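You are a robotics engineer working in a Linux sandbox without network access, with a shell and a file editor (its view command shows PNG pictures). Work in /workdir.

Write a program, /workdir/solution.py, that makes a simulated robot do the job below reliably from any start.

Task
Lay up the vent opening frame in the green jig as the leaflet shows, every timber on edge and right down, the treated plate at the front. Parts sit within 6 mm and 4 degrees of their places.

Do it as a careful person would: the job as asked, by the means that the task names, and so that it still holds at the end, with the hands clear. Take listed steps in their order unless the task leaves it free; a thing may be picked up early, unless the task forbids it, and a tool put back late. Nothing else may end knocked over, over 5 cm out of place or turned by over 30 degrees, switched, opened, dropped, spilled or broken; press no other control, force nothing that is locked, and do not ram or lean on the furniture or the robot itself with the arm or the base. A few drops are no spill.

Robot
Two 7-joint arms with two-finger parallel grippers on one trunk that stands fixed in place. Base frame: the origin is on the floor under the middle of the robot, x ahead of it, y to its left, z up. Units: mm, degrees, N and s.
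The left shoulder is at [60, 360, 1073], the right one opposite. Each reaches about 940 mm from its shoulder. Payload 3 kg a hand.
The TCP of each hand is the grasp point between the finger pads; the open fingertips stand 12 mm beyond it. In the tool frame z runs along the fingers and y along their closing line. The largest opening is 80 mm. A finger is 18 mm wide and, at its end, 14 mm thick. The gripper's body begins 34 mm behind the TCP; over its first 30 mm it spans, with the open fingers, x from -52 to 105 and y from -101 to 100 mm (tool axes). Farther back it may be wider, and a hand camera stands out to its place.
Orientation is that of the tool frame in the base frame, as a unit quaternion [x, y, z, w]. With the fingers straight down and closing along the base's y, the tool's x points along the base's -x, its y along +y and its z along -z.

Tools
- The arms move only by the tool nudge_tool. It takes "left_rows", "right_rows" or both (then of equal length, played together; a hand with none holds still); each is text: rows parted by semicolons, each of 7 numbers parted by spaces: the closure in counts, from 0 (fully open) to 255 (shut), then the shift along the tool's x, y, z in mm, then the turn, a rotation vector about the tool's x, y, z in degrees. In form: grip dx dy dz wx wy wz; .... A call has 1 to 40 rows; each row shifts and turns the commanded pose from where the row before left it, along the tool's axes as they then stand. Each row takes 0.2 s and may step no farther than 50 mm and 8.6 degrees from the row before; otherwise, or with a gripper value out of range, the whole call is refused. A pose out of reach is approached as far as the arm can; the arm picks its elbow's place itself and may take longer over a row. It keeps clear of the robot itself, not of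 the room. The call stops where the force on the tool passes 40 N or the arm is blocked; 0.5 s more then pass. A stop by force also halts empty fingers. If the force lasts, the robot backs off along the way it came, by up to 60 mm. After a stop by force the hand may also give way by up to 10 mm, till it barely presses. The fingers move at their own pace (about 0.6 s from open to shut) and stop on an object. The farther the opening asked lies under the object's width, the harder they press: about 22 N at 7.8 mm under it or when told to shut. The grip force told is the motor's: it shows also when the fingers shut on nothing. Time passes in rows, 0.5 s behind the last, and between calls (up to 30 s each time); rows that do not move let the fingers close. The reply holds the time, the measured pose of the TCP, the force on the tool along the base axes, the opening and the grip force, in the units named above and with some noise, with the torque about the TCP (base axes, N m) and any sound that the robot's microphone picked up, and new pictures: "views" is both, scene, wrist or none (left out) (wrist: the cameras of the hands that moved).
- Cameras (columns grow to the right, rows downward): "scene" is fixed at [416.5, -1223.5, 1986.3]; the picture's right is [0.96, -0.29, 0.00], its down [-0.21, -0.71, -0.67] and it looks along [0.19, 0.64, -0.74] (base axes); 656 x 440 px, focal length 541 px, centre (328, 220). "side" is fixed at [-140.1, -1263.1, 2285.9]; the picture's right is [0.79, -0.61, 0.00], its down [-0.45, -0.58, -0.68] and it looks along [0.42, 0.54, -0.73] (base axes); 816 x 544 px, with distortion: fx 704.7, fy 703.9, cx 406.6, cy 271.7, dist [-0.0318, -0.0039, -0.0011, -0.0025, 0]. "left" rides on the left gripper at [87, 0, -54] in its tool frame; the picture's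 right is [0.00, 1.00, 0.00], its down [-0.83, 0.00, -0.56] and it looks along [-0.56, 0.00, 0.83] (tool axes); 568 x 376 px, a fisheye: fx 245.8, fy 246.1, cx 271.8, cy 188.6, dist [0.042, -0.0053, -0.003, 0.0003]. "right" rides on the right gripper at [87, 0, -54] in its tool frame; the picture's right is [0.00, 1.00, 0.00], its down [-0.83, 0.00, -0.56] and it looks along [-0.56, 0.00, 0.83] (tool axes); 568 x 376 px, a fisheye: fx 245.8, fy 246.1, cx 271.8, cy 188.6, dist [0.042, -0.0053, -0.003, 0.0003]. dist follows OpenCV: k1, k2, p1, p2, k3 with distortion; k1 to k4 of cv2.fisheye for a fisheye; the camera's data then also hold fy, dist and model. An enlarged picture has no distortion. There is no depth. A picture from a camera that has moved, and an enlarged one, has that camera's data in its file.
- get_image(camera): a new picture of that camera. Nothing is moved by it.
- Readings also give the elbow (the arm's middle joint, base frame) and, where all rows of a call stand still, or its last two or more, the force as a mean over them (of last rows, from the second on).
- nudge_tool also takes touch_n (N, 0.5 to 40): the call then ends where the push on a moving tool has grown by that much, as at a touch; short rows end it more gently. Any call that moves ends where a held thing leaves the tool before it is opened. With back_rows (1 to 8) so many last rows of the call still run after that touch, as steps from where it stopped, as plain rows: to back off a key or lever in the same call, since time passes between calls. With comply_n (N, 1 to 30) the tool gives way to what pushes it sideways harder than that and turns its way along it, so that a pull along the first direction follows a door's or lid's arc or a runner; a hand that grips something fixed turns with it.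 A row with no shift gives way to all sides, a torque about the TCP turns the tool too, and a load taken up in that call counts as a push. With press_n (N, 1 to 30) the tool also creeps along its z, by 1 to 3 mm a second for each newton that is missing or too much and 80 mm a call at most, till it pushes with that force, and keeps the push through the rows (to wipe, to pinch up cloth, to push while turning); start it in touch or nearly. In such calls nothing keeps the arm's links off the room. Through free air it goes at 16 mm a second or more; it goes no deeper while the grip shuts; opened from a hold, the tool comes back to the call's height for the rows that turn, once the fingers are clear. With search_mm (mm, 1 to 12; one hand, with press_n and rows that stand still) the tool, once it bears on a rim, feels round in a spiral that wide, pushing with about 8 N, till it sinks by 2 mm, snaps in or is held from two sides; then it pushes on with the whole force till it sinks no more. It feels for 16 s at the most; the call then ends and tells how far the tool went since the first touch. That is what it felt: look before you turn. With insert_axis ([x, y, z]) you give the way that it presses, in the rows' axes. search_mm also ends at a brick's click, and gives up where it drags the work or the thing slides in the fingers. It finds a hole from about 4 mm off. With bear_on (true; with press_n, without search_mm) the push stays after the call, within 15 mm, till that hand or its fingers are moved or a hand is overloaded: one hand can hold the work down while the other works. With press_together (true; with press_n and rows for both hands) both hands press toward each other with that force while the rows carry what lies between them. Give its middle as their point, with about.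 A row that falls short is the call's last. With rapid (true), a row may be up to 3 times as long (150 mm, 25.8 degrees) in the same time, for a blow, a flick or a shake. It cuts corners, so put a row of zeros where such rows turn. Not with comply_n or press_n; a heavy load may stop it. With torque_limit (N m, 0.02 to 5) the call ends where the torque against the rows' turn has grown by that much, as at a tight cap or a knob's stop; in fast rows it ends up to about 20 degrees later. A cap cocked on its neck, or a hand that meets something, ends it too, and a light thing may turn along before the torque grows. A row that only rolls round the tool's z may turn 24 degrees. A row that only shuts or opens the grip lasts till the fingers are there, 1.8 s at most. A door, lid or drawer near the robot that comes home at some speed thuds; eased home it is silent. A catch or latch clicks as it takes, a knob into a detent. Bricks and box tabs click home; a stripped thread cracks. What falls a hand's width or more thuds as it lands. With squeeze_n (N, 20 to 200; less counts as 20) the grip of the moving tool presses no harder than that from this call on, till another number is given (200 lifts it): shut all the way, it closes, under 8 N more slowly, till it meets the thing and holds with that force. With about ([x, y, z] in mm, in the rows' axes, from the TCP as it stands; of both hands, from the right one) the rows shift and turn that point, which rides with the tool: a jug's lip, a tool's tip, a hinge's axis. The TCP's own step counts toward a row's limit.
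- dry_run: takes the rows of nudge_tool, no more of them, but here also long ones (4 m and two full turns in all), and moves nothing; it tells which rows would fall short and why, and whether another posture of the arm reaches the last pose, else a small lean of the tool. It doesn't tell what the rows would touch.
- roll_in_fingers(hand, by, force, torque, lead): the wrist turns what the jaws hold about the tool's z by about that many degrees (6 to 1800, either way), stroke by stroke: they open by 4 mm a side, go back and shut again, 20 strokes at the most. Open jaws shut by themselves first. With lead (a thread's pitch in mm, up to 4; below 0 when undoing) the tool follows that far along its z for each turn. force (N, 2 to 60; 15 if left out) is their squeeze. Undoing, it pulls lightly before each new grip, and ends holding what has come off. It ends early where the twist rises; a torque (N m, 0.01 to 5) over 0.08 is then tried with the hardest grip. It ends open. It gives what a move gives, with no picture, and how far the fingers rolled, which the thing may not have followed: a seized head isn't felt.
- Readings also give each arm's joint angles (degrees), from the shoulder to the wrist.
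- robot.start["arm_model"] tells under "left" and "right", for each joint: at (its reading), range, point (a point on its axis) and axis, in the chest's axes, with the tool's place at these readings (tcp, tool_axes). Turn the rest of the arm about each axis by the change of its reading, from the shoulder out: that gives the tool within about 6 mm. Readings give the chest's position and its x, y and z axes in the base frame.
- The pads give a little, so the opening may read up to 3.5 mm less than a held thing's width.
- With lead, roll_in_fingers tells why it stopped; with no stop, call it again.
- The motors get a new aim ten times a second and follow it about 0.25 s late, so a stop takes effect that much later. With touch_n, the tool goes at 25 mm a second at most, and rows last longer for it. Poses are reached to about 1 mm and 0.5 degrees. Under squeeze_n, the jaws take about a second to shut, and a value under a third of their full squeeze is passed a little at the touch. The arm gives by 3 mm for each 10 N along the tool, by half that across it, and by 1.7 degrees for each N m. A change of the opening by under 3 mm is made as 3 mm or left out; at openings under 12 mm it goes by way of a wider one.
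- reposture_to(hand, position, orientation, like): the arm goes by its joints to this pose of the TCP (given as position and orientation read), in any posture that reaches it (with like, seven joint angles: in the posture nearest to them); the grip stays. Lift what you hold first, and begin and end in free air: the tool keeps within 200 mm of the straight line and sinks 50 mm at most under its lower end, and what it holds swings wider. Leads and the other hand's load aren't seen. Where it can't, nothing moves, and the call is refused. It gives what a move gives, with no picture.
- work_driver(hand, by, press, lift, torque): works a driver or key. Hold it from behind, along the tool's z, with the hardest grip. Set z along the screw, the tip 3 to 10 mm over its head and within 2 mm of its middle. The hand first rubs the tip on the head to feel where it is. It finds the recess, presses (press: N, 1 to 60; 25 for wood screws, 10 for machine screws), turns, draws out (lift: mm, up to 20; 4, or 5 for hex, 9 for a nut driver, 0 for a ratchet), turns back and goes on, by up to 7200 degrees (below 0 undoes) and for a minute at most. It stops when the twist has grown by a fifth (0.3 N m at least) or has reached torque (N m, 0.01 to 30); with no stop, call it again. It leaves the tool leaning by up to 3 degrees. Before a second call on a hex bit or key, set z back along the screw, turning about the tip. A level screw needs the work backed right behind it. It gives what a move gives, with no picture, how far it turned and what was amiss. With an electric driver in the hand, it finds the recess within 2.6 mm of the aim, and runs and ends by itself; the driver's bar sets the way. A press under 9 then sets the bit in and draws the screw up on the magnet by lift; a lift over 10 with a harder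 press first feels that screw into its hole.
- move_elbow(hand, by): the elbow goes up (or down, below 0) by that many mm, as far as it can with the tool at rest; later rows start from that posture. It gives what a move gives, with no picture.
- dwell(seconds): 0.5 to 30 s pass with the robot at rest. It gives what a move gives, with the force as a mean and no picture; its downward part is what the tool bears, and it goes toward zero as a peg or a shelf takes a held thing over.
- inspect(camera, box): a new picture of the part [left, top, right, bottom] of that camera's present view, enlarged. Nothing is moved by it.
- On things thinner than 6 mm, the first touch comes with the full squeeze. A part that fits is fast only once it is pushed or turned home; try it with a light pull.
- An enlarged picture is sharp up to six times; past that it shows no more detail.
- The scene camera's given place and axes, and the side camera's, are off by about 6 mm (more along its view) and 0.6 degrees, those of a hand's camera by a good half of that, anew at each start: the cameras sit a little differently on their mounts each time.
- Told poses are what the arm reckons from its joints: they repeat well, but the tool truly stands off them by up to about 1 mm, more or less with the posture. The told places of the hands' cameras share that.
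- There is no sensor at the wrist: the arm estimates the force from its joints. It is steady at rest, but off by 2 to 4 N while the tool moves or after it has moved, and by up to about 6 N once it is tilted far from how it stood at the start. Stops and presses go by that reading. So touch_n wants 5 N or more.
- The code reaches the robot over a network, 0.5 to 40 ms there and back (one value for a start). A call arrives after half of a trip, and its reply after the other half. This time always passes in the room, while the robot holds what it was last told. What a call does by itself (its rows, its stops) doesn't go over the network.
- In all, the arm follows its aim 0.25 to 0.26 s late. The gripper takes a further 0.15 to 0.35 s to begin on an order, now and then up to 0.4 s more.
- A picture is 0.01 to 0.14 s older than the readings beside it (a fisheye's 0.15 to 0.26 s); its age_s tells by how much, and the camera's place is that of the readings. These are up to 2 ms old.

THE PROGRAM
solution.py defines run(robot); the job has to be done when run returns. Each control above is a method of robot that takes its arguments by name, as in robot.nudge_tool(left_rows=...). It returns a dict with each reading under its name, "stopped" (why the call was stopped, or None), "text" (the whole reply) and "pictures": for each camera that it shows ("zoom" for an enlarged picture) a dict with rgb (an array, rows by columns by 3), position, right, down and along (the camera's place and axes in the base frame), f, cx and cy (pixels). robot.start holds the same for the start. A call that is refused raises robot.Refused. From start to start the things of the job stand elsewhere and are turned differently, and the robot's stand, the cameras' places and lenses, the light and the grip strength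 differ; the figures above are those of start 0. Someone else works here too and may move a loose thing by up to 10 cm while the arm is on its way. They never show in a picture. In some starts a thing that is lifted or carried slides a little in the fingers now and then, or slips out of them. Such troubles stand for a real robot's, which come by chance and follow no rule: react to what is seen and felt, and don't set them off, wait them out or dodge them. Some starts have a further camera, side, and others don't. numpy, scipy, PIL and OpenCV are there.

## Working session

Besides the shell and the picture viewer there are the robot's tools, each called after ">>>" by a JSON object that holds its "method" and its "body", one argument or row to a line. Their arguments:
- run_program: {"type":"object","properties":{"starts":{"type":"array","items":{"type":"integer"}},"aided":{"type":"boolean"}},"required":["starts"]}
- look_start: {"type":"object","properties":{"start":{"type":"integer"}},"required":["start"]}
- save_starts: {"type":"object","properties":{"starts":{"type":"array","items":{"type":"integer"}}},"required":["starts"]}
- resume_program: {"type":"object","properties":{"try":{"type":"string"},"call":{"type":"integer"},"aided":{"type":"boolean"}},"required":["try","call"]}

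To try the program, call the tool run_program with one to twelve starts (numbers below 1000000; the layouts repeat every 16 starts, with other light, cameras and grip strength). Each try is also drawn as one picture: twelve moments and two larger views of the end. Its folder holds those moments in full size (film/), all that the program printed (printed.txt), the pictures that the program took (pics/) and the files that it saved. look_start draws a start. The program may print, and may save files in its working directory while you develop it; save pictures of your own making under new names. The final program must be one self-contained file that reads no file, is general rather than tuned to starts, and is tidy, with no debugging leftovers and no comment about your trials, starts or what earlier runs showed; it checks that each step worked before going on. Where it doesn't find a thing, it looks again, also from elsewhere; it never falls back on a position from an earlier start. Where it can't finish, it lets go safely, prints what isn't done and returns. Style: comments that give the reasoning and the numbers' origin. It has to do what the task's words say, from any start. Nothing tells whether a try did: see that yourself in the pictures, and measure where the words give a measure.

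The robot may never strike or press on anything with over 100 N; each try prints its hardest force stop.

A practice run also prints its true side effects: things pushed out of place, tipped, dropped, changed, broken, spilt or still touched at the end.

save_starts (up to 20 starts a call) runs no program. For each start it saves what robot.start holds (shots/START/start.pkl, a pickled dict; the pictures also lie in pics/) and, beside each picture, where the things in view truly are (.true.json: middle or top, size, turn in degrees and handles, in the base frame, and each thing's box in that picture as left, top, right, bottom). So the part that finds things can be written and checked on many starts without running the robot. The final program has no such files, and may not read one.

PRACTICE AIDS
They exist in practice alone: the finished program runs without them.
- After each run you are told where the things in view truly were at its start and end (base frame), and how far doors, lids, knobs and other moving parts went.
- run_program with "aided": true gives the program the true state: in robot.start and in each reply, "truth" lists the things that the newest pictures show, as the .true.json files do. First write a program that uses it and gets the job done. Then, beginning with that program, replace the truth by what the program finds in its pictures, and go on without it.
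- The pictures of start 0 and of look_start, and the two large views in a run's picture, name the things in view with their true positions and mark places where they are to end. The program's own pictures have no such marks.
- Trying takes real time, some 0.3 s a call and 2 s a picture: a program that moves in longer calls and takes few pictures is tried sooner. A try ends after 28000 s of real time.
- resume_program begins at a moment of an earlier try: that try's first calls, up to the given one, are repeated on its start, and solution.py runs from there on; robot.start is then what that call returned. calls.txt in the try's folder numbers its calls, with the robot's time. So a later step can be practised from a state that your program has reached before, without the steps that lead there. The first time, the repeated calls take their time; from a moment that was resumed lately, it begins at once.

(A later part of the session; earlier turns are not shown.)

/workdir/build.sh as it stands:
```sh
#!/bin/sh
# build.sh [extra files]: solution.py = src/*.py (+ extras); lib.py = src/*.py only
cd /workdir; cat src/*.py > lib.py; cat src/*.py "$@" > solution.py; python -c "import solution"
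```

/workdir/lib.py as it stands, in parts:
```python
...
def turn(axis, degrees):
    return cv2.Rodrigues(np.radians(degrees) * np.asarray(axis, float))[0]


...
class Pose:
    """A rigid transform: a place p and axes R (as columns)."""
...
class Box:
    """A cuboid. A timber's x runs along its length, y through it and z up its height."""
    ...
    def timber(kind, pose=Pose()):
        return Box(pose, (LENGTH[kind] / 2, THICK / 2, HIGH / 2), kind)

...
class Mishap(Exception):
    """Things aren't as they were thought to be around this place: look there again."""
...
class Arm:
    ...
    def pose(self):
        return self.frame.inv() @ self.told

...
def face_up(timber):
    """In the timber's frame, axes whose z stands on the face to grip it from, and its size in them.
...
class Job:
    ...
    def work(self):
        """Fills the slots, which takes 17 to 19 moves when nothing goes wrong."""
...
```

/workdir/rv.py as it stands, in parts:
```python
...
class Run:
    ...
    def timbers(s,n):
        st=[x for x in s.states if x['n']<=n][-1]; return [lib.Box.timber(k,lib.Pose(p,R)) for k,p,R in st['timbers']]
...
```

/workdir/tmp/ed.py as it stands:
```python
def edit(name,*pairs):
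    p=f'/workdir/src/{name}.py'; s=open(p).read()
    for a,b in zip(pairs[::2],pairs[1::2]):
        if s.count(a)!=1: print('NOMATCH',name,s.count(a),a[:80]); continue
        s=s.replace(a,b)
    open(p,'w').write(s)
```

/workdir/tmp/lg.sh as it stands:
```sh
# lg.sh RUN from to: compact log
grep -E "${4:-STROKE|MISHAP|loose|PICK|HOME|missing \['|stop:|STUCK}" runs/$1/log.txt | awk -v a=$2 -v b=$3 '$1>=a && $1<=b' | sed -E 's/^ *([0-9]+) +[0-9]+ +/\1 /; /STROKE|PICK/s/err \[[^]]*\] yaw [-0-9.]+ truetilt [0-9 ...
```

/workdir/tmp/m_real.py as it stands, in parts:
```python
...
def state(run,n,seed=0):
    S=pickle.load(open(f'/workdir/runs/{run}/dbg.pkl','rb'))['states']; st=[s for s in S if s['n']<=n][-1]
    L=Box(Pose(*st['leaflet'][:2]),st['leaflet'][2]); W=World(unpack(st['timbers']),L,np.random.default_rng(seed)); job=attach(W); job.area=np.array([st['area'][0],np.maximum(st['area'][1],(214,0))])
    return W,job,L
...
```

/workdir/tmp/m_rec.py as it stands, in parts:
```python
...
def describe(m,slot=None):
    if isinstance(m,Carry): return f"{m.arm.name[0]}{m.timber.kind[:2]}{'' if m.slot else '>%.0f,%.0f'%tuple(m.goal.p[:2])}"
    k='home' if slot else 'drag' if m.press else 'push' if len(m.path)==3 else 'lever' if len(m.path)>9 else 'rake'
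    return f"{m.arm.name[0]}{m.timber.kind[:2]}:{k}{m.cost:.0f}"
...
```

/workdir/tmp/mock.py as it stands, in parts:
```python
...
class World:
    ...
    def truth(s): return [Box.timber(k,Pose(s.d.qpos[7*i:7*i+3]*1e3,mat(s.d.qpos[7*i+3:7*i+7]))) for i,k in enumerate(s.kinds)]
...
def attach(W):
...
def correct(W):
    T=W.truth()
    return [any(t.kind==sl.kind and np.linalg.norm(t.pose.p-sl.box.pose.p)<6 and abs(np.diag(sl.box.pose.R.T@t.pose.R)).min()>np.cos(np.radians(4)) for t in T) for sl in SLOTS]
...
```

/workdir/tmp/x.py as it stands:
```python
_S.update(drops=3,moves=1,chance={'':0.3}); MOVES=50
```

>>> {"method": "run_program", "body": {
  "starts": [65,74,75,76,77,78,79,80,81,82,83,84],
  "aided": true
}}

```text
start 65: the program ran to its end; ended at 1098 s after 593 calls; force stops 0; side effects: none; picture: runs/047_start65/film.png
truly, at the start (base frame, mm): treated sole plate middle [705.0, 259.0, 844.0], turned 4.0 degrees; top plate middle [785.0, -572.0, 844.0], turned 1.0 degrees; king stud middle [632.0, 174.0, 844.0], turned 0.0 degrees; king stud middle [817.0, -485.0, 844.0], turned 1.0 degrees; header piece middle [695.0, 355.0, 844.0], turned 0.0 degrees; header piece middle [664.0, -647.0, 844.0], turned 1.0 degrees; jack stud middle [574.0, 449.0, 844.0], turned 3.0 degrees; jack stud middle [816.0, 427.0, 844.0], turned 3.0 degrees; cripple block middle [828.0, 172.0, 844.0], turned 4.0 degrees; cripple block middle [613.0, -476.0, 844.0], turned -4.0 degrees; cripple block middle [482.0, -486.0, 844.0], turned -4.0 degrees; rough sill middle [775.0, -755.0, 844.0], turned 11.0 degrees
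truly, at the end (base frame, mm): treated sole plate middle [548.0, -149.0, 862.0], turned -90.0 degrees; top plate middle [872.0, -150.0, 862.0], turned 90.0 degrees; king stud middle [711.0, 72.0, 862.0], turned 0.0 degrees; king stud middle [710.0, -372.0, 862.0], turned 0.0 degrees; header piece middle [795.0, -150.0, 862.0], turned 90.0 degrees; header piece middle [834.0, -151.0, 862.0], turned 90.0 degrees; jack stud middle [673.0, -334.0, 862.0], turned 0.0 degrees; jack stud middle [671.0, 34.0, 862.0], turned 0.0 degrees; cripple block middle [602.0, -5.0, 862.0], turned 0.0 degrees; cripple block middle [602.0, -294.0, 862.0], turned 0.0 degrees; cripple block middle [604.0, -150.0, 862.0], turned 0.0 degrees; rough sill middle [659.0, -152.0, 862.0], turned 90.0 degrees
Looking again, as a timber slipped from the fingers
Looking again, as a timber slipped from the fingers
Looking again, as a timber doesn't sit as it should
The frame is laid up.
[164] MISHAP a timber slipped from the fingers [ 105. -335.  105.]
[380] MISHAP a timber slipped from the fingers [-137.  599.   73.]
[483] MISHAP a timber doesn't sit as it should [-107. -144.   44.]
[593] END 1021s real, 127 views, open 0

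start 74: the program ran to its end; ended at 1018 s after 556 calls; force stops 0; side effects: none; picture: runs/047_start74/film.png
truly, at the start (base frame, mm): treated sole plate middle [732.0, 265.0, 844.0], turned -1.0 degrees; top plate middle [785.0, -557.0, 844.0], turned -4.0 degrees; king stud middle [631.0, 188.0, 844.0], turned -1.0 degrees; king stud middle [837.0, -472.0, 844.0], turned 0.0 degrees; header piece middle [690.0, 335.0, 844.0], turned -1.0 degrees; header piece middle [700.0, -650.0, 844.0], turned 0.0 degrees; jack stud middle [546.0, 427.0, 844.0], turned -3.0 degrees; jack stud middle [801.0, 447.0, 844.0], turned -21.0 degrees; cripple block middle [845.0, 188.0, 844.0], turned -6.0 degrees; cripple block middle [635.0, -463.0, 844.0], turned -1.0 degrees; cripple block middle [487.0, -489.0, 844.0], turned 3.0 degrees; rough sill middle [665.0, -742.0, 844.0], turned 7.0 degrees
truly, at the end (base frame, mm): treated sole plate middle [548.0, -151.0, 862.0], turned -90.0 degrees; top plate middle [872.0, -149.0, 862.0], turned -90.0 degrees; king stud middle [711.0, 73.0, 862.0], turned 0.0 degrees; king stud middle [711.0, -372.0, 862.0], turned 0.0 degrees; header piece middle [796.0, -151.0, 862.0], turned 90.0 degrees; header piece middle [834.0, -149.0, 862.0], turned 90.0 degrees; jack stud middle [674.0, -332.0, 862.0], turned 0.0 degrees; jack stud middle [673.0, 35.0, 862.0], turned 0.0 degrees; cripple block middle [603.0, -150.0, 862.0], turned 0.0 degrees; cripple block middle [602.0, -293.0, 862.0], turned 0.0 degrees; cripple block middle [602.0, -5.0, 862.0], turned 0.0 degrees; rough sill middle [658.0, -149.0, 862.0], turned 90.0 degrees
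Looking again, as a timber slipped from the fingers
Looking again, as a timber doesn't sit as it should
The frame is laid up.
[318] MISHAP a timber slipped from the fingers [-164.  576.   91.]
[418] MISHAP a timber doesn't sit as it should [ -39. -183.   44.]
[556] END 970s real, 120 views, open 0

start 75: the program ran to its end; ended at 940 s after 509 calls; force stops 0; side effects: none; picture: runs/047_start75/film.png
truly, at the start (base frame, mm): treated sole plate middle [694.0, 262.0, 844.0], turned -2.0 degrees; top plate middle [775.0, -552.0, 844.0], turned 2.0 degrees; king stud middle [635.0, 190.0, 844.0], turned 0.0 degrees; king stud middle [823.0, -470.0, 844.0], turned -1.0 degrees; header piece middle [652.0, 335.0, 844.0], turned 0.0 degrees; header piece middle [822.0, -637.0, 844.0], turned 3.0 degrees; jack stud middle [608.0, 409.0, 844.0], turned -3.0 degrees; jack stud middle [844.0, 455.0, 844.0], turned 9.0 degrees; cripple block middle [847.0, 171.0, 844.0], turned -13.0 degrees; cripple block middle [593.0, -463.0, 844.0], turned 1.0 degrees; cripple block middle [482.0, -466.0, 844.0], turned 0.0 degrees; rough sill middle [685.0, -742.0, 844.0], turned 9.0 degrees
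truly, at the end (base frame, mm): treated sole plate middle [548.0, -150.0, 862.0], turned -90.0 degrees; top plate middle [872.0, -149.0, 862.0], turned 90.0 degrees; king stud middle [711.0, 73.0, 862.0], turned 0.0 degrees; king stud middle [711.0, -372.0, 862.0], turned 0.0 degrees; header piece middle [796.0, -148.0, 862.0], turned 90.0 degrees; header piece middle [834.0, -148.0, 862.0], turned 90.0 degrees; jack stud middle [671.0, 34.0, 862.0], turned 0.0 degrees; jack stud middle [671.0, -333.0, 862.0], turned 0.0 degrees; cripple block middle [603.0, -149.0, 862.0], turned 0.0 degrees; cripple block middle [602.0, -293.0, 862.0], turned 0.0 degrees; cripple block middle [602.0, -5.0, 862.0], turned 0.0 degrees; rough sill middle [660.0, -149.0, 862.0], turned 90.0 degrees
The frame is laid up.
[509] END 886s real, 108 views, open 0

start 76: the program ran to its end; ended at 931 s after 507 calls; force stops 0; side effects: none; picture: runs/047_start76/film.png
truly, at the start (base frame, mm): treated sole plate middle [751.0, 264.0, 844.0], turned -2.0 degrees; top plate middle [745.0, -565.0, 844.0], turned -3.0 degrees; king stud middle [647.0, 184.0, 844.0], turned 7.0 degrees; king stud middle [818.0, -466.0, 844.0], turned 0.0 degrees; header piece middle [789.0, 334.0, 844.0], turned 0.0 degrees; header piece middle [698.0, -653.0, 844.0], turned 0.0 degrees; jack stud middle [560.0, 426.0, 844.0], turned -13.0 degrees; jack stud middle [920.0, 440.0, 844.0], turned -18.0 degrees; cripple block middle [850.0, 186.0, 844.0], turned -14.0 degrees; cripple block middle [612.0, -469.0, 844.0], turned -1.0 degrees; cripple block middle [485.0, -488.0, 844.0], turned -6.0 degrees; rough sill middle [746.0, -711.0, 844.0], turned 1.0 degrees
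truly, at the end (base frame, mm): treated sole plate middle [548.0, -150.0, 862.0], turned -90.0 degrees; top plate middle [873.0, -150.0, 862.0], turned 90.0 degrees; king stud middle [710.0, 72.0, 862.0], turned 0.0 degrees; king stud middle [711.0, -372.0, 862.0], turned 0.0 degrees; header piece middle [796.0, -150.0, 862.0], turned 90.0 degrees; header piece middle [835.0, -150.0, 862.0], turned 90.0 degrees; jack stud middle [671.0, 33.0, 862.0], turned -1.0 degrees; jack stud middle [671.0, -334.0, 862.0], turned 0.0 degrees; cripple block middle [603.0, -150.0, 862.0], turned 1.0 degrees; cripple block middle [602.0, -294.0, 862.0], turned 0.0 degrees; cripple block middle [602.0, -6.0, 862.0], turned 0.0 degrees; rough sill middle [659.0, -151.0, 862.0], turned 90.0 degrees
The frame is laid up.
[507] END 879s real, 108 views, open 0

start 77: the program ran to its end; ended at 1144 s after 621 calls; force stops 0; side effects: none; picture: runs/047_start77/film.png
truly, at the start (base frame, mm): treated sole plate middle [704.0, 265.0, 844.0], turned 0.0 degrees; top plate middle [731.0, -539.0, 844.0], turned 0.0 degrees; king stud middle [651.0, 187.0, 844.0], turned -4.0 degrees; king stud middle [849.0, -461.0, 844.0], turned 0.0 degrees; header piece middle [733.0, 334.0, 844.0], turned -3.0 degrees; header piece middle [763.0, -601.0, 844.0], turned -2.0 degrees; jack stud middle [611.0, 461.0, 844.0], turned 16.0 degrees; jack stud middle [879.0, 433.0, 844.0], turned 20.0 degrees; cripple block middle [913.0, 172.0, 844.0], turned -6.0 degrees; cripple block middle [629.0, -461.0, 844.0], turned 0.0 degrees; cripple block middle [523.0, -479.0, 844.0], turned 11.0 degrees; rough sill middle [624.0, -741.0, 844.0], turned 13.0 degrees
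truly, at the end (base frame, mm): treated sole plate middle [548.0, -150.0, 862.0], turned 90.0 degrees; top plate middle [872.0, -150.0, 862.0], turned 90.0 degrees; king stud middle [710.0, 73.0, 862.0], turned 0.0 degrees; king stud middle [711.0, -372.0, 862.0], turned 0.0 degrees; header piece middle [795.0, -151.0, 862.0], turned 90.0 degrees; header piece middle [834.0, -151.0, 862.0], turned 90.0 degrees; jack stud middle [671.0, 33.0, 862.0], turned 0.0 degrees; jack stud middle [671.0, -334.0, 862.0], turned 0.0 degrees; cripple block middle [602.0, -6.0, 862.0], turned 1.0 degrees; cripple block middle [602.0, -296.0, 862.0], turned 0.0 degrees; cripple block middle [603.0, -150.0, 862.0], turned 0.0 degrees; rough sill middle [658.0, -151.0, 862.0], turned 90.0 degrees
Looking again, as a timber slipped from the fingers
Looking again, as a timber slipped from the fingers
Looking again, as a timber slipped from the fingers
The frame is laid up.
[116] MISHAP a timber slipped from the fingers [ -6. 415.  94.]
[212] MISHAP a timber slipped from the fingers [-59. 337. 158.]
[348] MISHAP a timber slipped from the fingers [ 23. 484.  72.]
[621] END 1051s real, 131 views, open 0

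start 78: the program ran to its end; ended at 1765 s after 998 calls; force stops 1, the hardest at 40 N; side effects: none; picture: runs/047_start78/film.png
truly, at the start (base frame, mm): treated sole plate middle [699.0, 250.0, 844.0], turned 1.0 degrees; top plate middle [840.0, -547.0, 844.0], turned 1.0 degrees; king stud middle [600.0, 189.0, 844.0], turned -1.0 degrees; king stud middle [830.0, -472.0, 844.0], turned 1.0 degrees; header piece middle [644.0, 350.0, 844.0], turned 0.0 degrees; header piece middle [813.0, -627.0, 844.0], turned 6.0 degrees; jack stud middle [602.0, 417.0, 844.0], turned -2.0 degrees; jack stud middle [878.0, 444.0, 844.0], turned -7.0 degrees; cripple block middle [873.0, 189.0, 844.0], turned 5.0 degrees; cripple block middle [615.0, -483.0, 844.0], turned 7.0 degrees; cripple block middle [509.0, -543.0, 844.0], turned -9.0 degrees; rough sill middle [706.0, -735.0, 844.0], turned 5.0 degrees
truly, at the end (base frame, mm): treated sole plate middle [548.0, -150.0, 862.0], turned -90.0 degrees; top plate middle [873.0, -149.0, 862.0], turned 90.0 degrees; king stud middle [711.0, 72.0, 862.0], turned 0.0 degrees; king stud middle [712.0, -373.0, 862.0], turned 0.0 degrees; header piece middle [795.0, -149.0, 862.0], turned 90.0 degrees; header piece middle [834.0, -149.0, 862.0], turned 90.0 degrees; jack stud middle [671.0, 33.0, 862.0], turned 0.0 degrees; jack stud middle [671.0, -333.0, 862.0], turned 0.0 degrees; cripple block middle [603.0, -150.0, 862.0], turned 0.0 degrees; cripple block middle [603.0, -6.0, 862.0], turned -1.0 degrees; cripple block middle [602.0, -294.0, 862.0], turned 0.0 degrees; rough sill middle [659.0, -151.0, 862.0], turned 90.0 degrees
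Looking again, as a timber slipped from the fingers
Looking again, as a timber slipped from the fingers
Looking again, as a timber slipped from the fingers
The frame is laid up.
[296] MISHAP a timber slipped from the fingers [-101.  361.  124.]
[516] MISHAP a timber slipped from the fingers [ 69. 504.  75.]
[670] MISHAP a timber slipped from the fingers [ -96. -333.  135.]
[998] END 1472s real, 217 views, open 0

start 79: the program ran to its end; ended at 933 s after 507 calls; force stops 0; side effects: none; picture: runs/047_start79/film.png
truly, at the start (base frame, mm): treated sole plate middle [770.0, 258.0, 844.0], turned 4.0 degrees; top plate middle [775.0, -551.0, 844.0], turned 2.0 degrees; king stud middle [640.0, 178.0, 844.0], turned -1.0 degrees; king stud middle [826.0, -473.0, 844.0], turned -1.0 degrees; header piece middle [699.0, 347.0, 844.0], turned 2.0 degrees; header piece middle [768.0, -644.0, 844.0], turned 2.0 degrees; jack stud middle [560.0, 448.0, 844.0], turned -18.0 degrees; jack stud middle [857.0, 454.0, 844.0], turned 28.0 degrees; cripple block middle [873.0, 173.0, 844.0], turned 1.0 degrees; cripple block middle [609.0, -481.0, 844.0], turned -9.0 degrees; cripple block middle [480.0, -497.0, 844.0], turned -2.0 degrees; rough sill middle [768.0, -729.0, 844.0], turned -8.0 degrees
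truly, at the end (base frame, mm): treated sole plate middle [548.0, -150.0, 862.0], turned -90.0 degrees; top plate middle [872.0, -150.0, 862.0], turned 90.0 degrees; king stud middle [710.0, 73.0, 862.0], turned 0.0 degrees; king stud middle [711.0, -372.0, 862.0], turned 0.0 degrees; header piece middle [796.0, -149.0, 862.0], turned 90.0 degrees; header piece middle [834.0, -150.0, 862.0], turned 90.0 degrees; jack stud middle [671.0, 33.0, 862.0], turned 0.0 degrees; jack stud middle [674.0, -333.0, 862.0], turned 0.0 degrees; cripple block middle [603.0, -150.0, 862.0], turned 0.0 degrees; cripple block middle [602.0, -294.0, 862.0], turned 0.0 degrees; cripple block middle [602.0, -6.0, 862.0], turned 0.0 degrees; rough sill middle [659.0, -151.0, 862.0], turned 90.0 degrees
The frame is laid up.
[507] END 864s real, 108 views, open 0

start 80: the program ran to its end; ended at 936 s after 506 calls; force stops 0; side effects: none; picture: runs/047_start80/film.png
truly, at the start (base frame, mm): treated sole plate middle [708.0, 263.0, 844.0], turned -3.0 degrees; top plate middle [742.0, -559.0, 844.0], turned -3.0 degrees; king stud middle [598.0, 177.0, 844.0], turned 6.0 degrees; king stud middle [819.0, -468.0, 844.0], turned 2.0 degrees; header piece middle [763.0, 343.0, 844.0], turned 3.0 degrees; header piece middle [740.0, -649.0, 844.0], turned 1.0 degrees; jack stud middle [610.0, 456.0, 844.0], turned -19.0 degrees; jack stud middle [834.0, 454.0, 844.0], turned 10.0 degrees; cripple block middle [798.0, 178.0, 844.0], turned 1.0 degrees; cripple block middle [599.0, -474.0, 844.0], turned -1.0 degrees; cripple block middle [508.0, -478.0, 844.0], turned 17.0 degrees; rough sill middle [778.0, -731.0, 844.0], turned -4.0 degrees
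truly, at the end (base frame, mm): treated sole plate middle [548.0, -149.0, 862.0], turned -90.0 degrees; top plate middle [872.0, -150.0, 862.0], turned 90.0 degrees; king stud middle [710.0, 72.0, 862.0], turned 0.0 degrees; king stud middle [711.0, -372.0, 862.0], turned 0.0 degrees; header piece middle [795.0, -151.0, 862.0], turned 90.0 degrees; header piece middle [834.0, -151.0, 862.0], turned 90.0 degrees; jack stud middle [671.0, 34.0, 862.0], turned 0.0 degrees; jack stud middle [672.0, -334.0, 862.0], turned 0.0 degrees; cripple block middle [602.0, -4.0, 862.0], turned 0.0 degrees; cripple block middle [603.0, -150.0, 862.0], turned 0.0 degrees; cripple block middle [602.0, -294.0, 862.0], turned 0.0 degrees; rough sill middle [659.0, -151.0, 862.0], turned 90.0 degrees
The frame is laid up.
[506] END 884s real, 108 views, open 0

start 81: the program ran to its end; ended at 1110 s after 623 calls; force stops 0; side effects: none; picture: runs/047_start81/film.png
truly, at the start (base frame, mm): treated sole plate middle [705.0, 259.0, 844.0], turned 4.0 degrees; top plate middle [785.0, -572.0, 844.0], turned 1.0 degrees; king stud middle [632.0, 174.0, 844.0], turned 0.0 degrees; king stud middle [817.0, -485.0, 844.0], turned 1.0 degrees; header piece middle [695.0, 355.0, 844.0], turned 0.0 degrees; header piece middle [664.0, -647.0, 844.0], turned 1.0 degrees; jack stud middle [574.0, 449.0, 844.0], turned 3.0 degrees; jack stud middle [816.0, 427.0, 844.0], turned 3.0 degrees; cripple block middle [828.0, 172.0, 844.0], turned 4.0 degrees; cripple block middle [613.0, -476.0, 844.0], turned -4.0 degrees; cripple block middle [482.0, -486.0, 844.0], turned -4.0 degrees; rough sill middle [775.0, -755.0, 844.0], turned 11.0 degrees
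truly, at the end (base frame, mm): 
Looking again, as a timber slipped from the fingers
Looking again, as a timber slipped from the fingers
The frame is laid up.
[285] MISHAP a timber slipped from the fingers [-129.  355.   98.]
[463] MISHAP a timber slipped from the fingers [ -94. -336.  158.]
[623] END 1055s real, 130 views, open 0

start 82: the program ran to its end; ended at 976 s after 525 calls; force stops 0; side effects: none; picture: runs/047_start82/film.png
truly, at the start (base frame, mm): treated sole plate middle [714.0, 256.0, 844.0], turned 2.0 degrees; top plate middle [781.0, -575.0, 844.0], turned 1.0 degrees; king stud middle [611.0, 177.0, 844.0], turned 3.0 degrees; king stud middle [813.0, -479.0, 844.0], turned 9.0 degrees; header piece middle [782.0, 331.0, 844.0], turned 1.0 degrees; header piece middle [710.0, -652.0, 844.0], turned 1.0 degrees; jack stud middle [598.0, 450.0, 844.0], turned 23.0 degrees; jack stud middle [859.0, 439.0, 844.0], turned -14.0 degrees; cripple block middle [915.0, 190.0, 844.0], turned -1.0 degrees; cripple block middle [592.0, -484.0, 844.0], turned -2.0 degrees; cripple block middle [485.0, -455.0, 844.0], turned -8.0 degrees; rough sill middle [735.0, -745.0, 844.0], turned 6.0 degrees
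truly, at the end (base frame, mm): treated sole plate middle [548.0, -150.0, 862.0], turned -90.0 degrees; top plate middle [871.0, -149.0, 862.0], turned 90.0 degrees; king stud middle [710.0, 73.0, 862.0], turned 0.0 degrees; king stud middle [710.0, -372.0, 862.0], turned 0.0 degrees; header piece middle [795.0, -149.0, 862.0], turned 90.0 degrees; header piece middle [833.0, -150.0, 862.0], turned 90.0 degrees; jack stud middle [673.0, 33.0, 862.0], turned 0.0 degrees; jack stud middle [672.0, -334.0, 862.0], turned 0.0 degrees; cripple block middle [602.0, -6.0, 862.0], turned 1.0 degrees; cripple block middle [602.0, -295.0, 862.0], turned 0.0 degrees; cripple block middle [604.0, -150.0, 862.0], turned 0.0 degrees; rough sill middle [658.0, -149.0, 862.0], turned 90.0 degrees
The frame is laid up.
[525] END 915s real, 111 views, open 0

start 83: the program ran to its end; ended at 931 s after 507 calls; force stops 0; side effects: none; picture: runs/047_start83/film.png
truly, at the start (base frame, mm): treated sole plate middle [743.0, 255.0, 844.0], turned 2.0 degrees; top plate middle [807.0, -551.0, 844.0], turned 2.0 degrees; king stud middle [617.0, 169.0, 844.0], turned 3.0 degrees; king stud middle [844.0, -464.0, 844.0], turned 3.0 degrees; header piece middle [711.0, 345.0, 844.0], turned 2.0 degrees; header piece middle [768.0, -629.0, 844.0], turned 0.0 degrees; jack stud middle [565.0, 454.0, 844.0], turned 6.0 degrees; jack stud middle [846.0, 450.0, 844.0], turned 15.0 degrees; cripple block middle [866.0, 185.0, 844.0], turned 1.0 degrees; cripple block middle [600.0, -485.0, 844.0], turned 5.0 degrees; cripple block middle [511.0, -533.0, 844.0], turned 3.0 degrees; rough sill middle [636.0, -755.0, 844.0], turned 11.0 degrees
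truly, at the end (base frame, mm): treated sole plate middle [548.0, -149.0, 862.0], turned -90.0 degrees; top plate middle [872.0, -150.0, 862.0], turned 90.0 degrees; king stud middle [711.0, 73.0, 862.0], turned 0.0 degrees; king stud middle [711.0, -373.0, 862.0], turned 0.0 degrees; header piece middle [795.0, -150.0, 862.0], turned 90.0 degrees; header piece middle [834.0, -150.0, 862.0], turned 90.0 degrees; jack stud middle [671.0, 34.0, 862.0], turned 0.0 degrees; jack stud middle [673.0, -335.0, 862.0], turned 0.0 degrees; cripple block middle [603.0, -151.0, 862.0], turned 0.0 degrees; cripple block middle [602.0, -296.0, 862.0], turned -1.0 degrees; cripple block middle [602.0, -5.0, 862.0], turned 0.0 degrees; rough sill middle [659.0, -148.0, 862.0], turned 90.0 degrees
The frame is laid up.
[507] END 876s real, 108 views, open 0

start 84: the program ran to its end; ended at 967 s after 534 calls; force stops 0; side effects: none; picture: runs/047_start84/film.png
truly, at the start (base frame, mm): treated sole plate middle [814.0, 254.0, 844.0], turned -2.0 degrees; top plate middle [725.0, -544.0, 844.0], turned 1.0 degrees; king stud middle [608.0, 193.0, 844.0], turned 0.0 degrees; king stud middle [820.0, -484.0, 844.0], turned 0.0 degrees; header piece middle [650.0, 337.0, 844.0], turned 0.0 degrees; header piece middle [703.0, -641.0, 844.0], turned -1.0 degrees; jack stud middle [605.0, 450.0, 844.0], turned 16.0 degrees; jack stud middle [860.0, 408.0, 844.0], turned 2.0 degrees; cripple block middle [829.0, 182.0, 844.0], turned 0.0 degrees; cripple block middle [605.0, -476.0, 844.0], turned 2.0 degrees; cripple block middle [513.0, -477.0, 844.0], turned 12.0 degrees; rough sill middle [696.0, -756.0, 844.0], turned 3.0 degrees
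truly, at the end (base frame, mm): treated sole plate middle [548.0, -150.0, 862.0], turned -90.0 degrees; top plate middle [872.0, -149.0, 862.0], turned 90.0 degrees; king stud middle [710.0, 72.0, 862.0], turned 0.0 degrees; king stud middle [710.0, -373.0, 862.0], turned 0.0 degrees; header piece middle [795.0, -150.0, 862.0], turned 90.0 degrees; header piece middle [834.0, -150.0, 862.0], turned -90.0 degrees; jack stud middle [671.0, -334.0, 862.0], turned 0.0 degrees; jack stud middle [671.0, 33.0, 862.0], turned 0.0 degrees; cripple block middle [602.0, -5.0, 862.0], turned 0.0 degrees; cripple block middle [603.0, -150.0, 862.0], turned 0.0 degrees; cripple block middle [602.0, -296.0, 862.0], turned 0.0 degrees; rough sill middle [659.0, -150.0, 862.0], turned 90.0 degrees
Looking again, as a timber slipped from the fingers
The frame is laid up.
[228] MISHAP a timber slipped from the fingers [  -8. -491.   99.]
[534] END 897s real, 115 views, open 0
```

View /workdir/runs/047_start81/film.png

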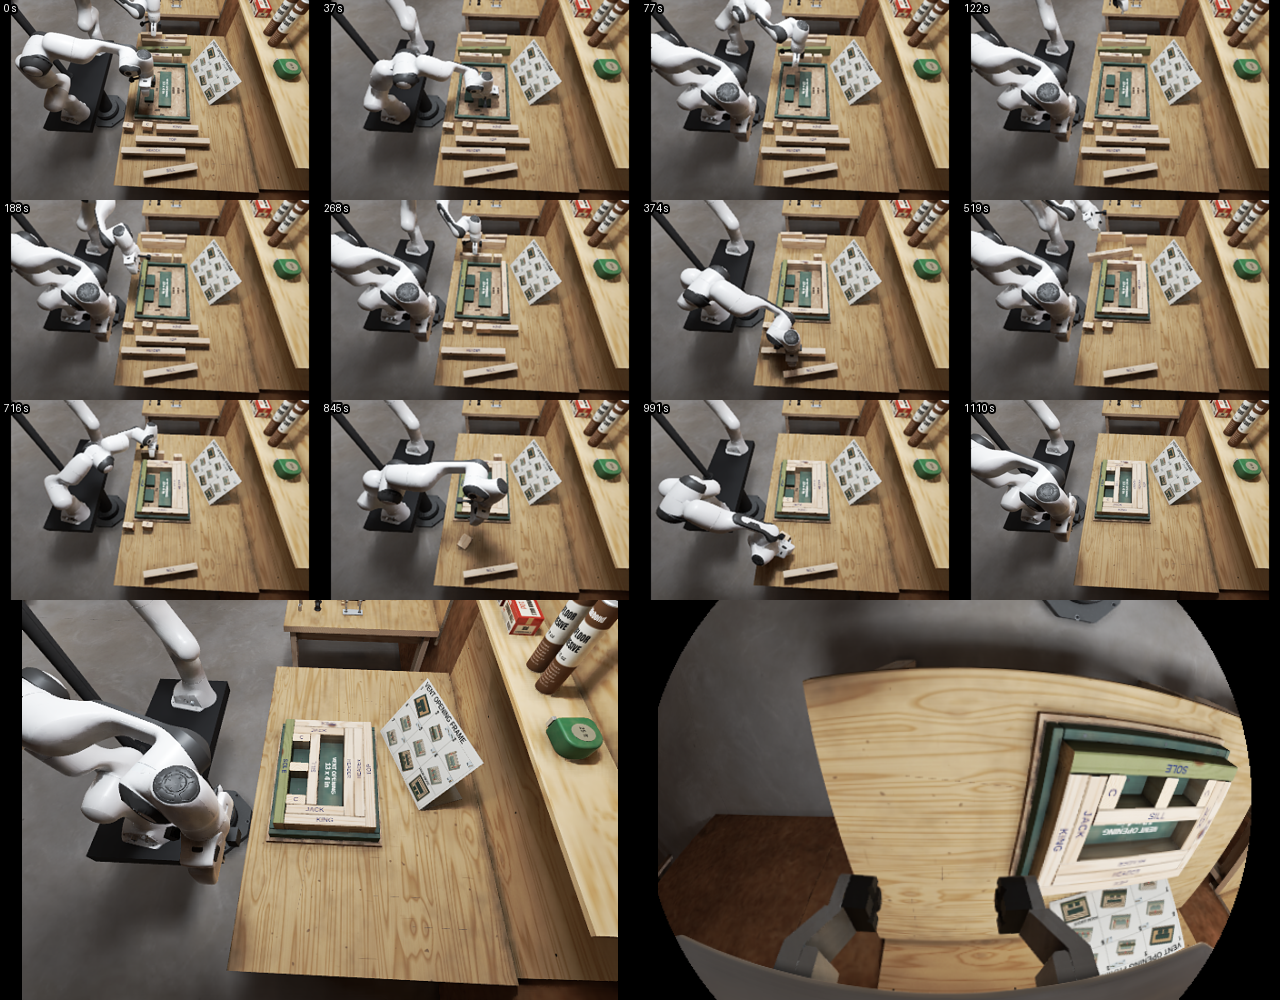

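```bash
cd /workdir; sh tmp/lg.sh 047_start78 290 9999 'MISHAP|loose|STUCK|PICK|STROKE|HOME|stop: [^t]' | cut -c1-150 | head -70; sh tmp/lg.sh 047_start74 395 445 | cut -c1-150;  sh tmp/lg.sh 047_start65 460 510 | cut -c1-150
```

```text
296 stop: stopped in row 7 (right hand): the held thing left the tool; the commanded pose is now the measured one [-2 0 -0]
296 MISHAP a timber slipped from the fingers [-101 361 124]
318 loose header [-93 332 1] h2 t90 err [-1 -0 -0] yaw 0 truetilt 90
318 STROKE left rake cost -0 header [-93 332 1] h2 t90 from [-106 379 32] to [-108 430 9]
337 stop: stopped in row 9 (left hand): the force on the tool changed by as much as was asked; the commanded pose now li [1 1 -0]
338 stop: stopped in row 15 (left hand): the force on the tool passed its limit at 40 N (the readings are from after the [0 0 0]
359 loose header [-93 329 1] h0 t90 err [-1 -0 0] yaw 0 truetilt 90
359 STROKE left rake cost 23 header [-93 329 1] h0 t90 from [-54 377 32] to [-54 428 9]
378 stop: stopped in row 10 (left hand): the force on the tool changed by as much as was asked; the commanded pose now l [1 3 0]
398 loose header [-88 323 1] h0 t90 err [-1 -0 0] yaw -0 truetilt 90
398 STROKE right rake cost 36 header [-88 323 1] h0 t90 from [-186 370 32] to [-186 421 9]
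416 stop: stopped in row 10 (right hand): the force on the tool changed by as much as was asked; the commanded pose now [-1 0 -0]
439 loose header [-89 373 27] h-176 t0 err [-1 0 1] yaw -0 truetilt 0
439 PICK right header [-89 373 27] h-176 t0 d12 L-10 u0 o52 r0 -> slot [80 1 174]
471 PICK left jack stud [-109 566 26] h177 t0 d12 L0 u0 o52 r0 -> slot [-39 179 174]
502 PICK left jack stud [166 593 26] h172 t0 d18 L-10 u0 o52 r0 -> bench [-82 359 26]
516 stop: stopped in row 9 (left hand): the held thing left the tool; the commanded pose is now the measured one [-2 2 -2]
516 MISHAP a timber slipped from the fingers [69 504 75]
535 loose jack stud [105 591 1] h-179 t90 err [-1 -0 -0] yaw -0 truetilt 90
535 STROKE left rake cost 2 jack stud [105 591 1] h-179 t90 from [117 544 31] to [118 493 8]
550 stop: stopped in row 11 (left hand): the force on the tool changed by as much as was asked; the commanded pose now l [0 -0 2]
570 loose jack stud [79 440 1] h167 t90 err [-1 -0 -0] yaw -0 truetilt 90
570 STROKE left rake cost 2 jack stud [79 440 1] h167 t90 from [78 490 31] to [89 539 8]
585 stop: stopped in row 11 (left hand): the force on the tool changed by as much as was asked; the commanded pose now l [-0 1 -0]
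605 loose jack stud [90 482 26] h169 t0 err [-0 1 0] yaw 0 truetilt 180
605 PICK left jack stud [90 482 26] h169 t0 d18 L0 u0 o52 r0 -> bench [-82 359 26]
625 PICK right jack stud [-82 360 26] h180 t0 d12 L-10 u0 o52 r0 -> slot [-39 -179 174]
656 PICK right cripple [-96 -333 26] h7 t0 d12 L0 u0 o80 r0 -> slot [-76 -140 162]
670 stop: stopped in row 7 (right hand): the held thing left the tool; the commanded pose is now the measured one [-1 -0 -2]
670 MISHAP a timber slipped from the fingers [-96 -333 135]
688 loose cripple [-171 -327 14] h169 t89 err [-1 -0 -2] yaw -74 truetilt 90
688 PICK right cripple [-202 -394 26] h167 t0 d12 L0 u0 o80 r0 -> slot [-76 -140 162]
705 HOME right cripple [-80 -144 44] h180 t0 err [-1 1 0] yaw 0 truetilt 0
717 STROKE right drag cost 0 cripple [-171 -327 14] h169 t89 from [-169 -315 63] to [-169 -315 83]
730 stop: stopped in row 10 (right hand): the force on the tool changed by as much as was asked; the commanded pose now [-1 -0 -0]
750 loose cripple [-171 -326 14] h169 t89 err [-1 -0 -2] yaw 89 truetilt 90
750 STROKE right drag cost 44 cripple [-171 -326 14] h169 t89 from [-169 -315 63] to [-169 -315 83]
763 stop: stopped in row 9 (right hand): the force on the tool changed by as much as was asked; the commanded pose now l [-0 -1 -0]
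783 loose cripple [-171 -326 14] h169 t89 err [-0 -0 -2] yaw -77 truetilt 90
783 STROKE right drag cost 44 cripple [-171 -326 14] h169 t89 from [-169 -314 63] to [-173 -334 63]
796 stop: stopped in row 9 (right hand): the force on the tool changed by as much as was asked; the commanded pose now l [-2 -0 -2]
816 loose cripple [-171 -326 14] h169 t89 err [-1 0 -2] yaw 89 truetilt 90
816 STROKE right drag cost 26 cripple [-171 -326 14] h169 t89 from [-169 -314 63] to [-169 -314 143]
829 stop: stopped in row 9 (right hand): the force on the tool changed by as much as was asked; the commanded pose now l [0 -0 -0]
849 loose cripple [-171 -327 14] h169 t89 err [-1 -1 -2] yaw 79 truetilt 90
849 STROKE right drag cost 24 cripple [-171 -327 14] h169 t89 from [-169 -315 63] to [-183 -393 63]
864 stop: stopped in row 9 (right hand): the force on the tool changed by as much as was asked; the commanded pose now l [0 -0 -0]
882 loose cripple [-182 -373 0] h-99 t90 err [-2 -0 -0] yaw 0 truetilt 90
882 PICK right cripple [-182 -373 0] h-99 t90 d64 L101 u0 o80 r0 -> bench [-82 -345 26]
906 PICK right cripple [-82 -345 26] h-30 t0 d12 L0 u0 o80 r0 -> slot [-76 140 162]
926 HOME right cripple [-80 144 44] h180 t0 err [0 -1 0] yaw 0 truetilt 180
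938 PICK left cripple [161 338 26] h4 t0 d8 L-10 u-20 o52 r0 -> slot [-103 0 162]
964 PICK right sill [-5 -585 26] h4 t0 d12 L0 u0 o52 r0 -> slot [-48 1 174]
418 MISHAP a timber doesn't sit as it should [-39 -183 44]
437 PICK right cripple [-76 -313 26] h-0 t0 d18 L0 u0 o80 r0 -> slot [-76 -140 162]
471 HOME right cripple [-80 -144 44] h180 t0 err [1 1 0] yaw 0 truetilt 0
483 MISHAP a timber doesn't sit as it should [-107 -144 44]
504 PICK left cripple [117 321 26] h3 t0 d12 L-8 u0 o80 r0 -> slot [-76 140 162]
```

```bash
cd /workdir; grep -h -B3 -A4 "doesn't sit" runs/047_start74/log.txt runs/047_start65/log.txt | cut -c1-160; for s in 65 74 75 76 77 78 79 80 81 82 83 84; do echo $s $(grep ' exam' runs/047_start$s/log.txt | sed 's/.*clarity //') '| fit' $(grep ' fit ' runs/047_start$s/log.txt | sed 's/.*clarity //' | sort | head -4); done; grep -h "SHORT\|joints" runs/047*/log.txt | cut -c1-120 | sort -k3,4 | head -30
```

```text
 409   732   hold slide 2.5 swing -0.6 score 0.42
 410   735   feel False tcp [ -39.5 -184.1  104.8] F [ 0.8 -0.4 -0.2] jack stud [ -39.3 -184.1   70.6] h180.0 t0.3 err [-1.3 -1.1 -1.4] yaw -0.0 truetilt 0
 418   744   exam jack stud [ -37.3 -182.4   46.1] h179.7 t1.5 err [-1.3 -0.4  2.1] yaw 0.7 truetilt 0 clarity 0.80
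 418   744 MISHAP a timber doesn't sit as it should [ -39. -183.   44.]
 419   746 RESCAN [ -39.  -183.    44.5] ['jack stud']
 437   771   missing []
 437   771 PICK right cripple [ -76.8 -313.6   26.5] h-0.5 t0.0 err [-1.8 -0.6  0.5] yaw 0.5 truetilt 0 d18 L0 u0 o80 r0 -> slot [ -76.  -140.   162.5]
 440   785   fit 1 cripple [ -76.6 -313.8   26.5] h-0.5 t0.0 err [-1.6 -0.8  0.5] yaw 0.5 truetilt 0 clarity 0.44
--
 475   866   feel False tcp [ -28.5 -137.9   68. ] F [-0.6  0.   0.9] 
 476   870   feel False tcp [ -64.7 -137.8   68.1] F [ 2.6 -0.9 -0.4] 
 483   878   exam cripple [-108.3 -144.    45.2] h179.5 t0.3 err [-0.3 -0.   1.2] yaw -0.5 truetilt 0 clarity 0.03
 483   878 MISHAP a timber doesn't sit as it should [-107. -144.   44.]
 484   879 RESCAN [-107.  -144.    44.5] ['cripple']
 504   911   missing []
 504   911 PICK left cripple [117.2 321.8  26.5] h3.8 t0.0 err [-0.8 -0.2  0.5] yaw -0.2 truetilt 0 d12 L-8 u0 o80 r0 -> slot [-76.  140.  162.5]
 510   928   fit 1 cripple [117.1 321.5  26.5] h3.7 t0.0 err [-0.9 -0.5  0.5] yaw -0.3 truetilt 0 clarity 0.96
65 0.78 0.78 0.80 0.86 0.80 0.73 0.87 0.84 0.03 0.98 0.82 0.90 | fit 0.57 0.58 0.69 0.72
74 0.74 0.85 0.83 0.86 0.86 0.75 0.90 0.80 0.98 0.98 0.87 0.94 | fit 0.44 0.71 0.74 0.74
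75 0.80 0.77 0.84 0.80 0.81 0.75 0.92 0.91 0.97 0.97 0.97 0.86 | fit 0.63 0.73 0.75 0.77
76 0.81 0.86 0.91 0.88 0.89 0.88 0.96 0.89 0.99 0.99 0.98 0.95 | fit 0.73 0.75 0.75 0.81
77 0.92 0.85 0.77 0.80 0.86 0.81 0.96 0.85 0.97 0.97 0.96 0.88 | fit 0.66 0.74 0.76 0.76
78 0.64 0.86 0.83 0.84 0.83 0.76 0.94 0.90 0.96 0.97 0.96 0.88 | fit 0.02 0.17 0.25 0.26
79 0.76 0.86 0.88 0.81 0.78 0.81 0.96 0.93 0.97 0.98 0.96 0.91 | fit 0.72 0.76 0.77 0.78
80 0.95 0.89 0.87 0.85 0.85 0.82 0.94 0.79 0.98 0.97 0.78 0.92 | fit 0.59 0.78 0.79 0.80
81 0.81 0.89 0.81 0.91 0.85 0.90 0.91 0.81 0.98 0.99 0.80 0.94 | fit 0.48 0.69 0.72 0.73
82 0.82 0.88 0.92 0.81 0.90 0.86 0.93 0.93 0.98 0.99 0.80 0.93 | fit 0.78 0.79 0.80 0.81
83 0.71 0.86 0.87 0.83 0.86 0.84 0.97 0.83 0.98 0.98 0.98 0.91 | fit 0.79 0.81 0.82 0.82
84 0.92 0.84 0.83 0.75 0.73 0.73 0.87 0.88 0.97 0.96 0.87 0.78 | fit 0.53 0.62 0.63 0.73
 304   534    joints nudge right [-89. -27.  49. 117.  20.  83. -47.] [ 470. -591. 1199.]
 306   539    joints nudge right [-89. -28.  49. 117.  20.  83. -47.] [ 470. -590. 1199.]
 306   542    joints nudge right [-88. -27.  48. 117.  19.  83. -46.] [ 470. -590. 1200.]
 306   543    joints nudge right [-140.   33.  126.  116.  -26.   85.   -7.] [ 470. -591. 1199.]
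 306   543    joints nudge right [-142.   32.  127.  117.  -26.   84.   -8.] [ 470. -591. 1199.]
 307   540    joints nudge right [-141.   32.  126.  116.  -25.   85.   -8.] [ 470. -592. 1199.]
 325   580    joints nudge right [-89. -27.  48. 117.  20.  83. -46.] [ 470. -590. 1200.]
 335   591    joints nudge right [-86. -26.  47. 117.  19.  82. -45.] [ 471. -590. 1200.]
 340   607    joints nudge right [-85. -25.  46. 117.  18.  82. -45.] [ 470. -590. 1200.]
 341   607    joints nudge right [-141.   32.  127.  116.  -26.   85.   -8.] [ 470. -589. 1200.]
 357   628    joints nudge right [-108.  -68.  112.   52.   59.   88.   26.] [618. 179. 986.]
 359   637    joints nudge right [-102.  -67.  110.   55.   60.   87.   28.] [585. 203. 985.]
 359   639    joints nudge right [-103.  -67.  112.   55.   59.   87.   28.] [586. 202. 985.]
 377   677    joints nudge right [-103.  -68.  111.   55.   60.   88.   27.] [588. 200. 983.]
 380   669    joints nudge right [-137.  -59.  114.   65.   48.   99.  -14.] [ 742. -273. 1002.]
 381   678    joints nudge right [-137.  -59.  113.   65.   49.   99.  -14.] [ 743. -271. 1002.]
 382   677    joints nudge right [-137.  -59.  113.   66.   49.   99.  -14.] [ 741. -273. 1002.]
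 387   682    joints nudge right [-105.  -39.   57.  116.   32.   88.  -56.] [ 470. -590. 1200.]
 388   688    joints nudge right [-109.  -66.  116.   51.   56.   87.   27.] [621. 179. 984.]
 388   692    joints nudge right [-106.  -39.   57.  115.   32.   89.  -57.] [ 471. -591. 1200.]
 389   691    joints nudge right [-106.  -40.   57.  116.   33.   89.  -57.] [ 469. -590. 1199.]
 400   717    joints nudge right [-137.  -59.  113.   66.   49.   99.  -14.] [ 742. -272. 1002.]
 407   734    joints nudge right [-106.  -39.   57.  115.   32.   89.  -57.] [ 471. -590. 1200.]
 411   729    joints nudge right [-138.  -57.  116.   66.   46.   98.  -14.] [ 740. -273. 1002.]
 418   742    joints nudge right [-102.  -36.   56.  116.   29.   87.  -54.] [ 471. -590. 1200.]
 420   750    joints nudge right [-141.   33.  126.  116.  -26.   85.   -7.] [ 470. -592. 1199.]
 423   765    joints nudge right [-105.  -68.  114.   47.   58.   88.   33.] [573. 230. 987.]
 438   808    joints nudge right [ -53.   47.   72.  105.  -49.   67. -143.] [ 681. -289.  962.]
 443   772    joints nudge right [-93. -49. 127.  76.  39.  73.  33.] [508. 211. 987.]
 443   820    joints nudge right [ -84.   40.  106.  134.  -43.   66. -133.] [ 517. -235. 1022.]
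```

```bash
cd /workdir/tmp; cat > e1.py <<'E'
from ed import edit
edit('f_strokes',
'''    for heading in (0, 90, 180, 270):
        way = turn(Z, timber.pose.heading() + heading) @ X
        if heading % 180 == 0:      # with one end propped up, it slides up over its prop
            along = timber.pose.R[:, 0] * np.sign(way @ timber.pose.R[:, 0])
''','''    lying = timber.pose @ face_up(timber)[0]
    for heading in (0, 90, 180, 270):
        way = turn(Z, lying.heading() + heading) @ X
        if heading % 180 == 0:      # with one end propped up, it slides up over its prop
            along = lying.R[:, 0] * np.sign(way @ lying.R[:, 0])
''')
edit('g_job',
'''            self.timbers.remove(timber)
            raise Mishap("a timber doesn't sit''','''            self.timbers.remove(timber)
            self.lost.append(timber)
            raise Mishap("a timber doesn't sit''')
E
python e1.py; cd ..; ./build.sh; cd tmp; export OMP_NUM_THREADS=1; timeout 400 python m_real.py 047_start78 717 4; cat > t5.py <<'E'
from m_real import *
W,job,L=state('046_start70',100)
T=W.truth(); T=[t for t in T if not(t.kind=='cripple' and t.pose.p[1]>0)]+[Box.timber('cripple',Pose((252.5,314.7,17),turn(Z,-15)@turn(Y,90)))]
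print(len(T)); ar=job.area; W=World(T,L,np.random.default_rng(0)); job=attach(W); job.area=ar; nm=job.next_move
def next_move():
    mv=nm()
    if mv[0]: print(describe(*mv),job.patience,end=' | ',flush=True)
    return mv
job.next_move=next_move
try: job.work()
except Stuck as e: print(e)
print(sum(correct(W)),W.events,W.leaf)
E
timeout 400 python t5.py
```

```text
rcr:drag0 pat 50 2s
rcr>-83,-375 pat 50 3s
rcr>-83,-390 pat 50 2s
rcr pat 50 2s
9 []
12
lso 50 | rto 50 | rki 50 | lki 50 | rhe 50 | rhe:home12 50 | lhe>-86,353 50 | rhe 50 | lja 50 | lja>-86,353 50 | rja 50 | rcr 50 | rcr:home14 50 | rcr 50 | rcr:home14 50 | Looking again, as others may have shifted where a timber was lifted
no cripple can be got to its place
10 [] 0
```

```bash
cd /workdir; echo "_S.update(drops=3,moves=1,chance={'':0.22}); MOVES=50" > tmp/x.py; ./build.sh tmp/dbg.py tmp/x.py; cp -r src tmp/src_v4; pgrep -af "m_rec|m_base|m_real"
```

```text
(no output)
```

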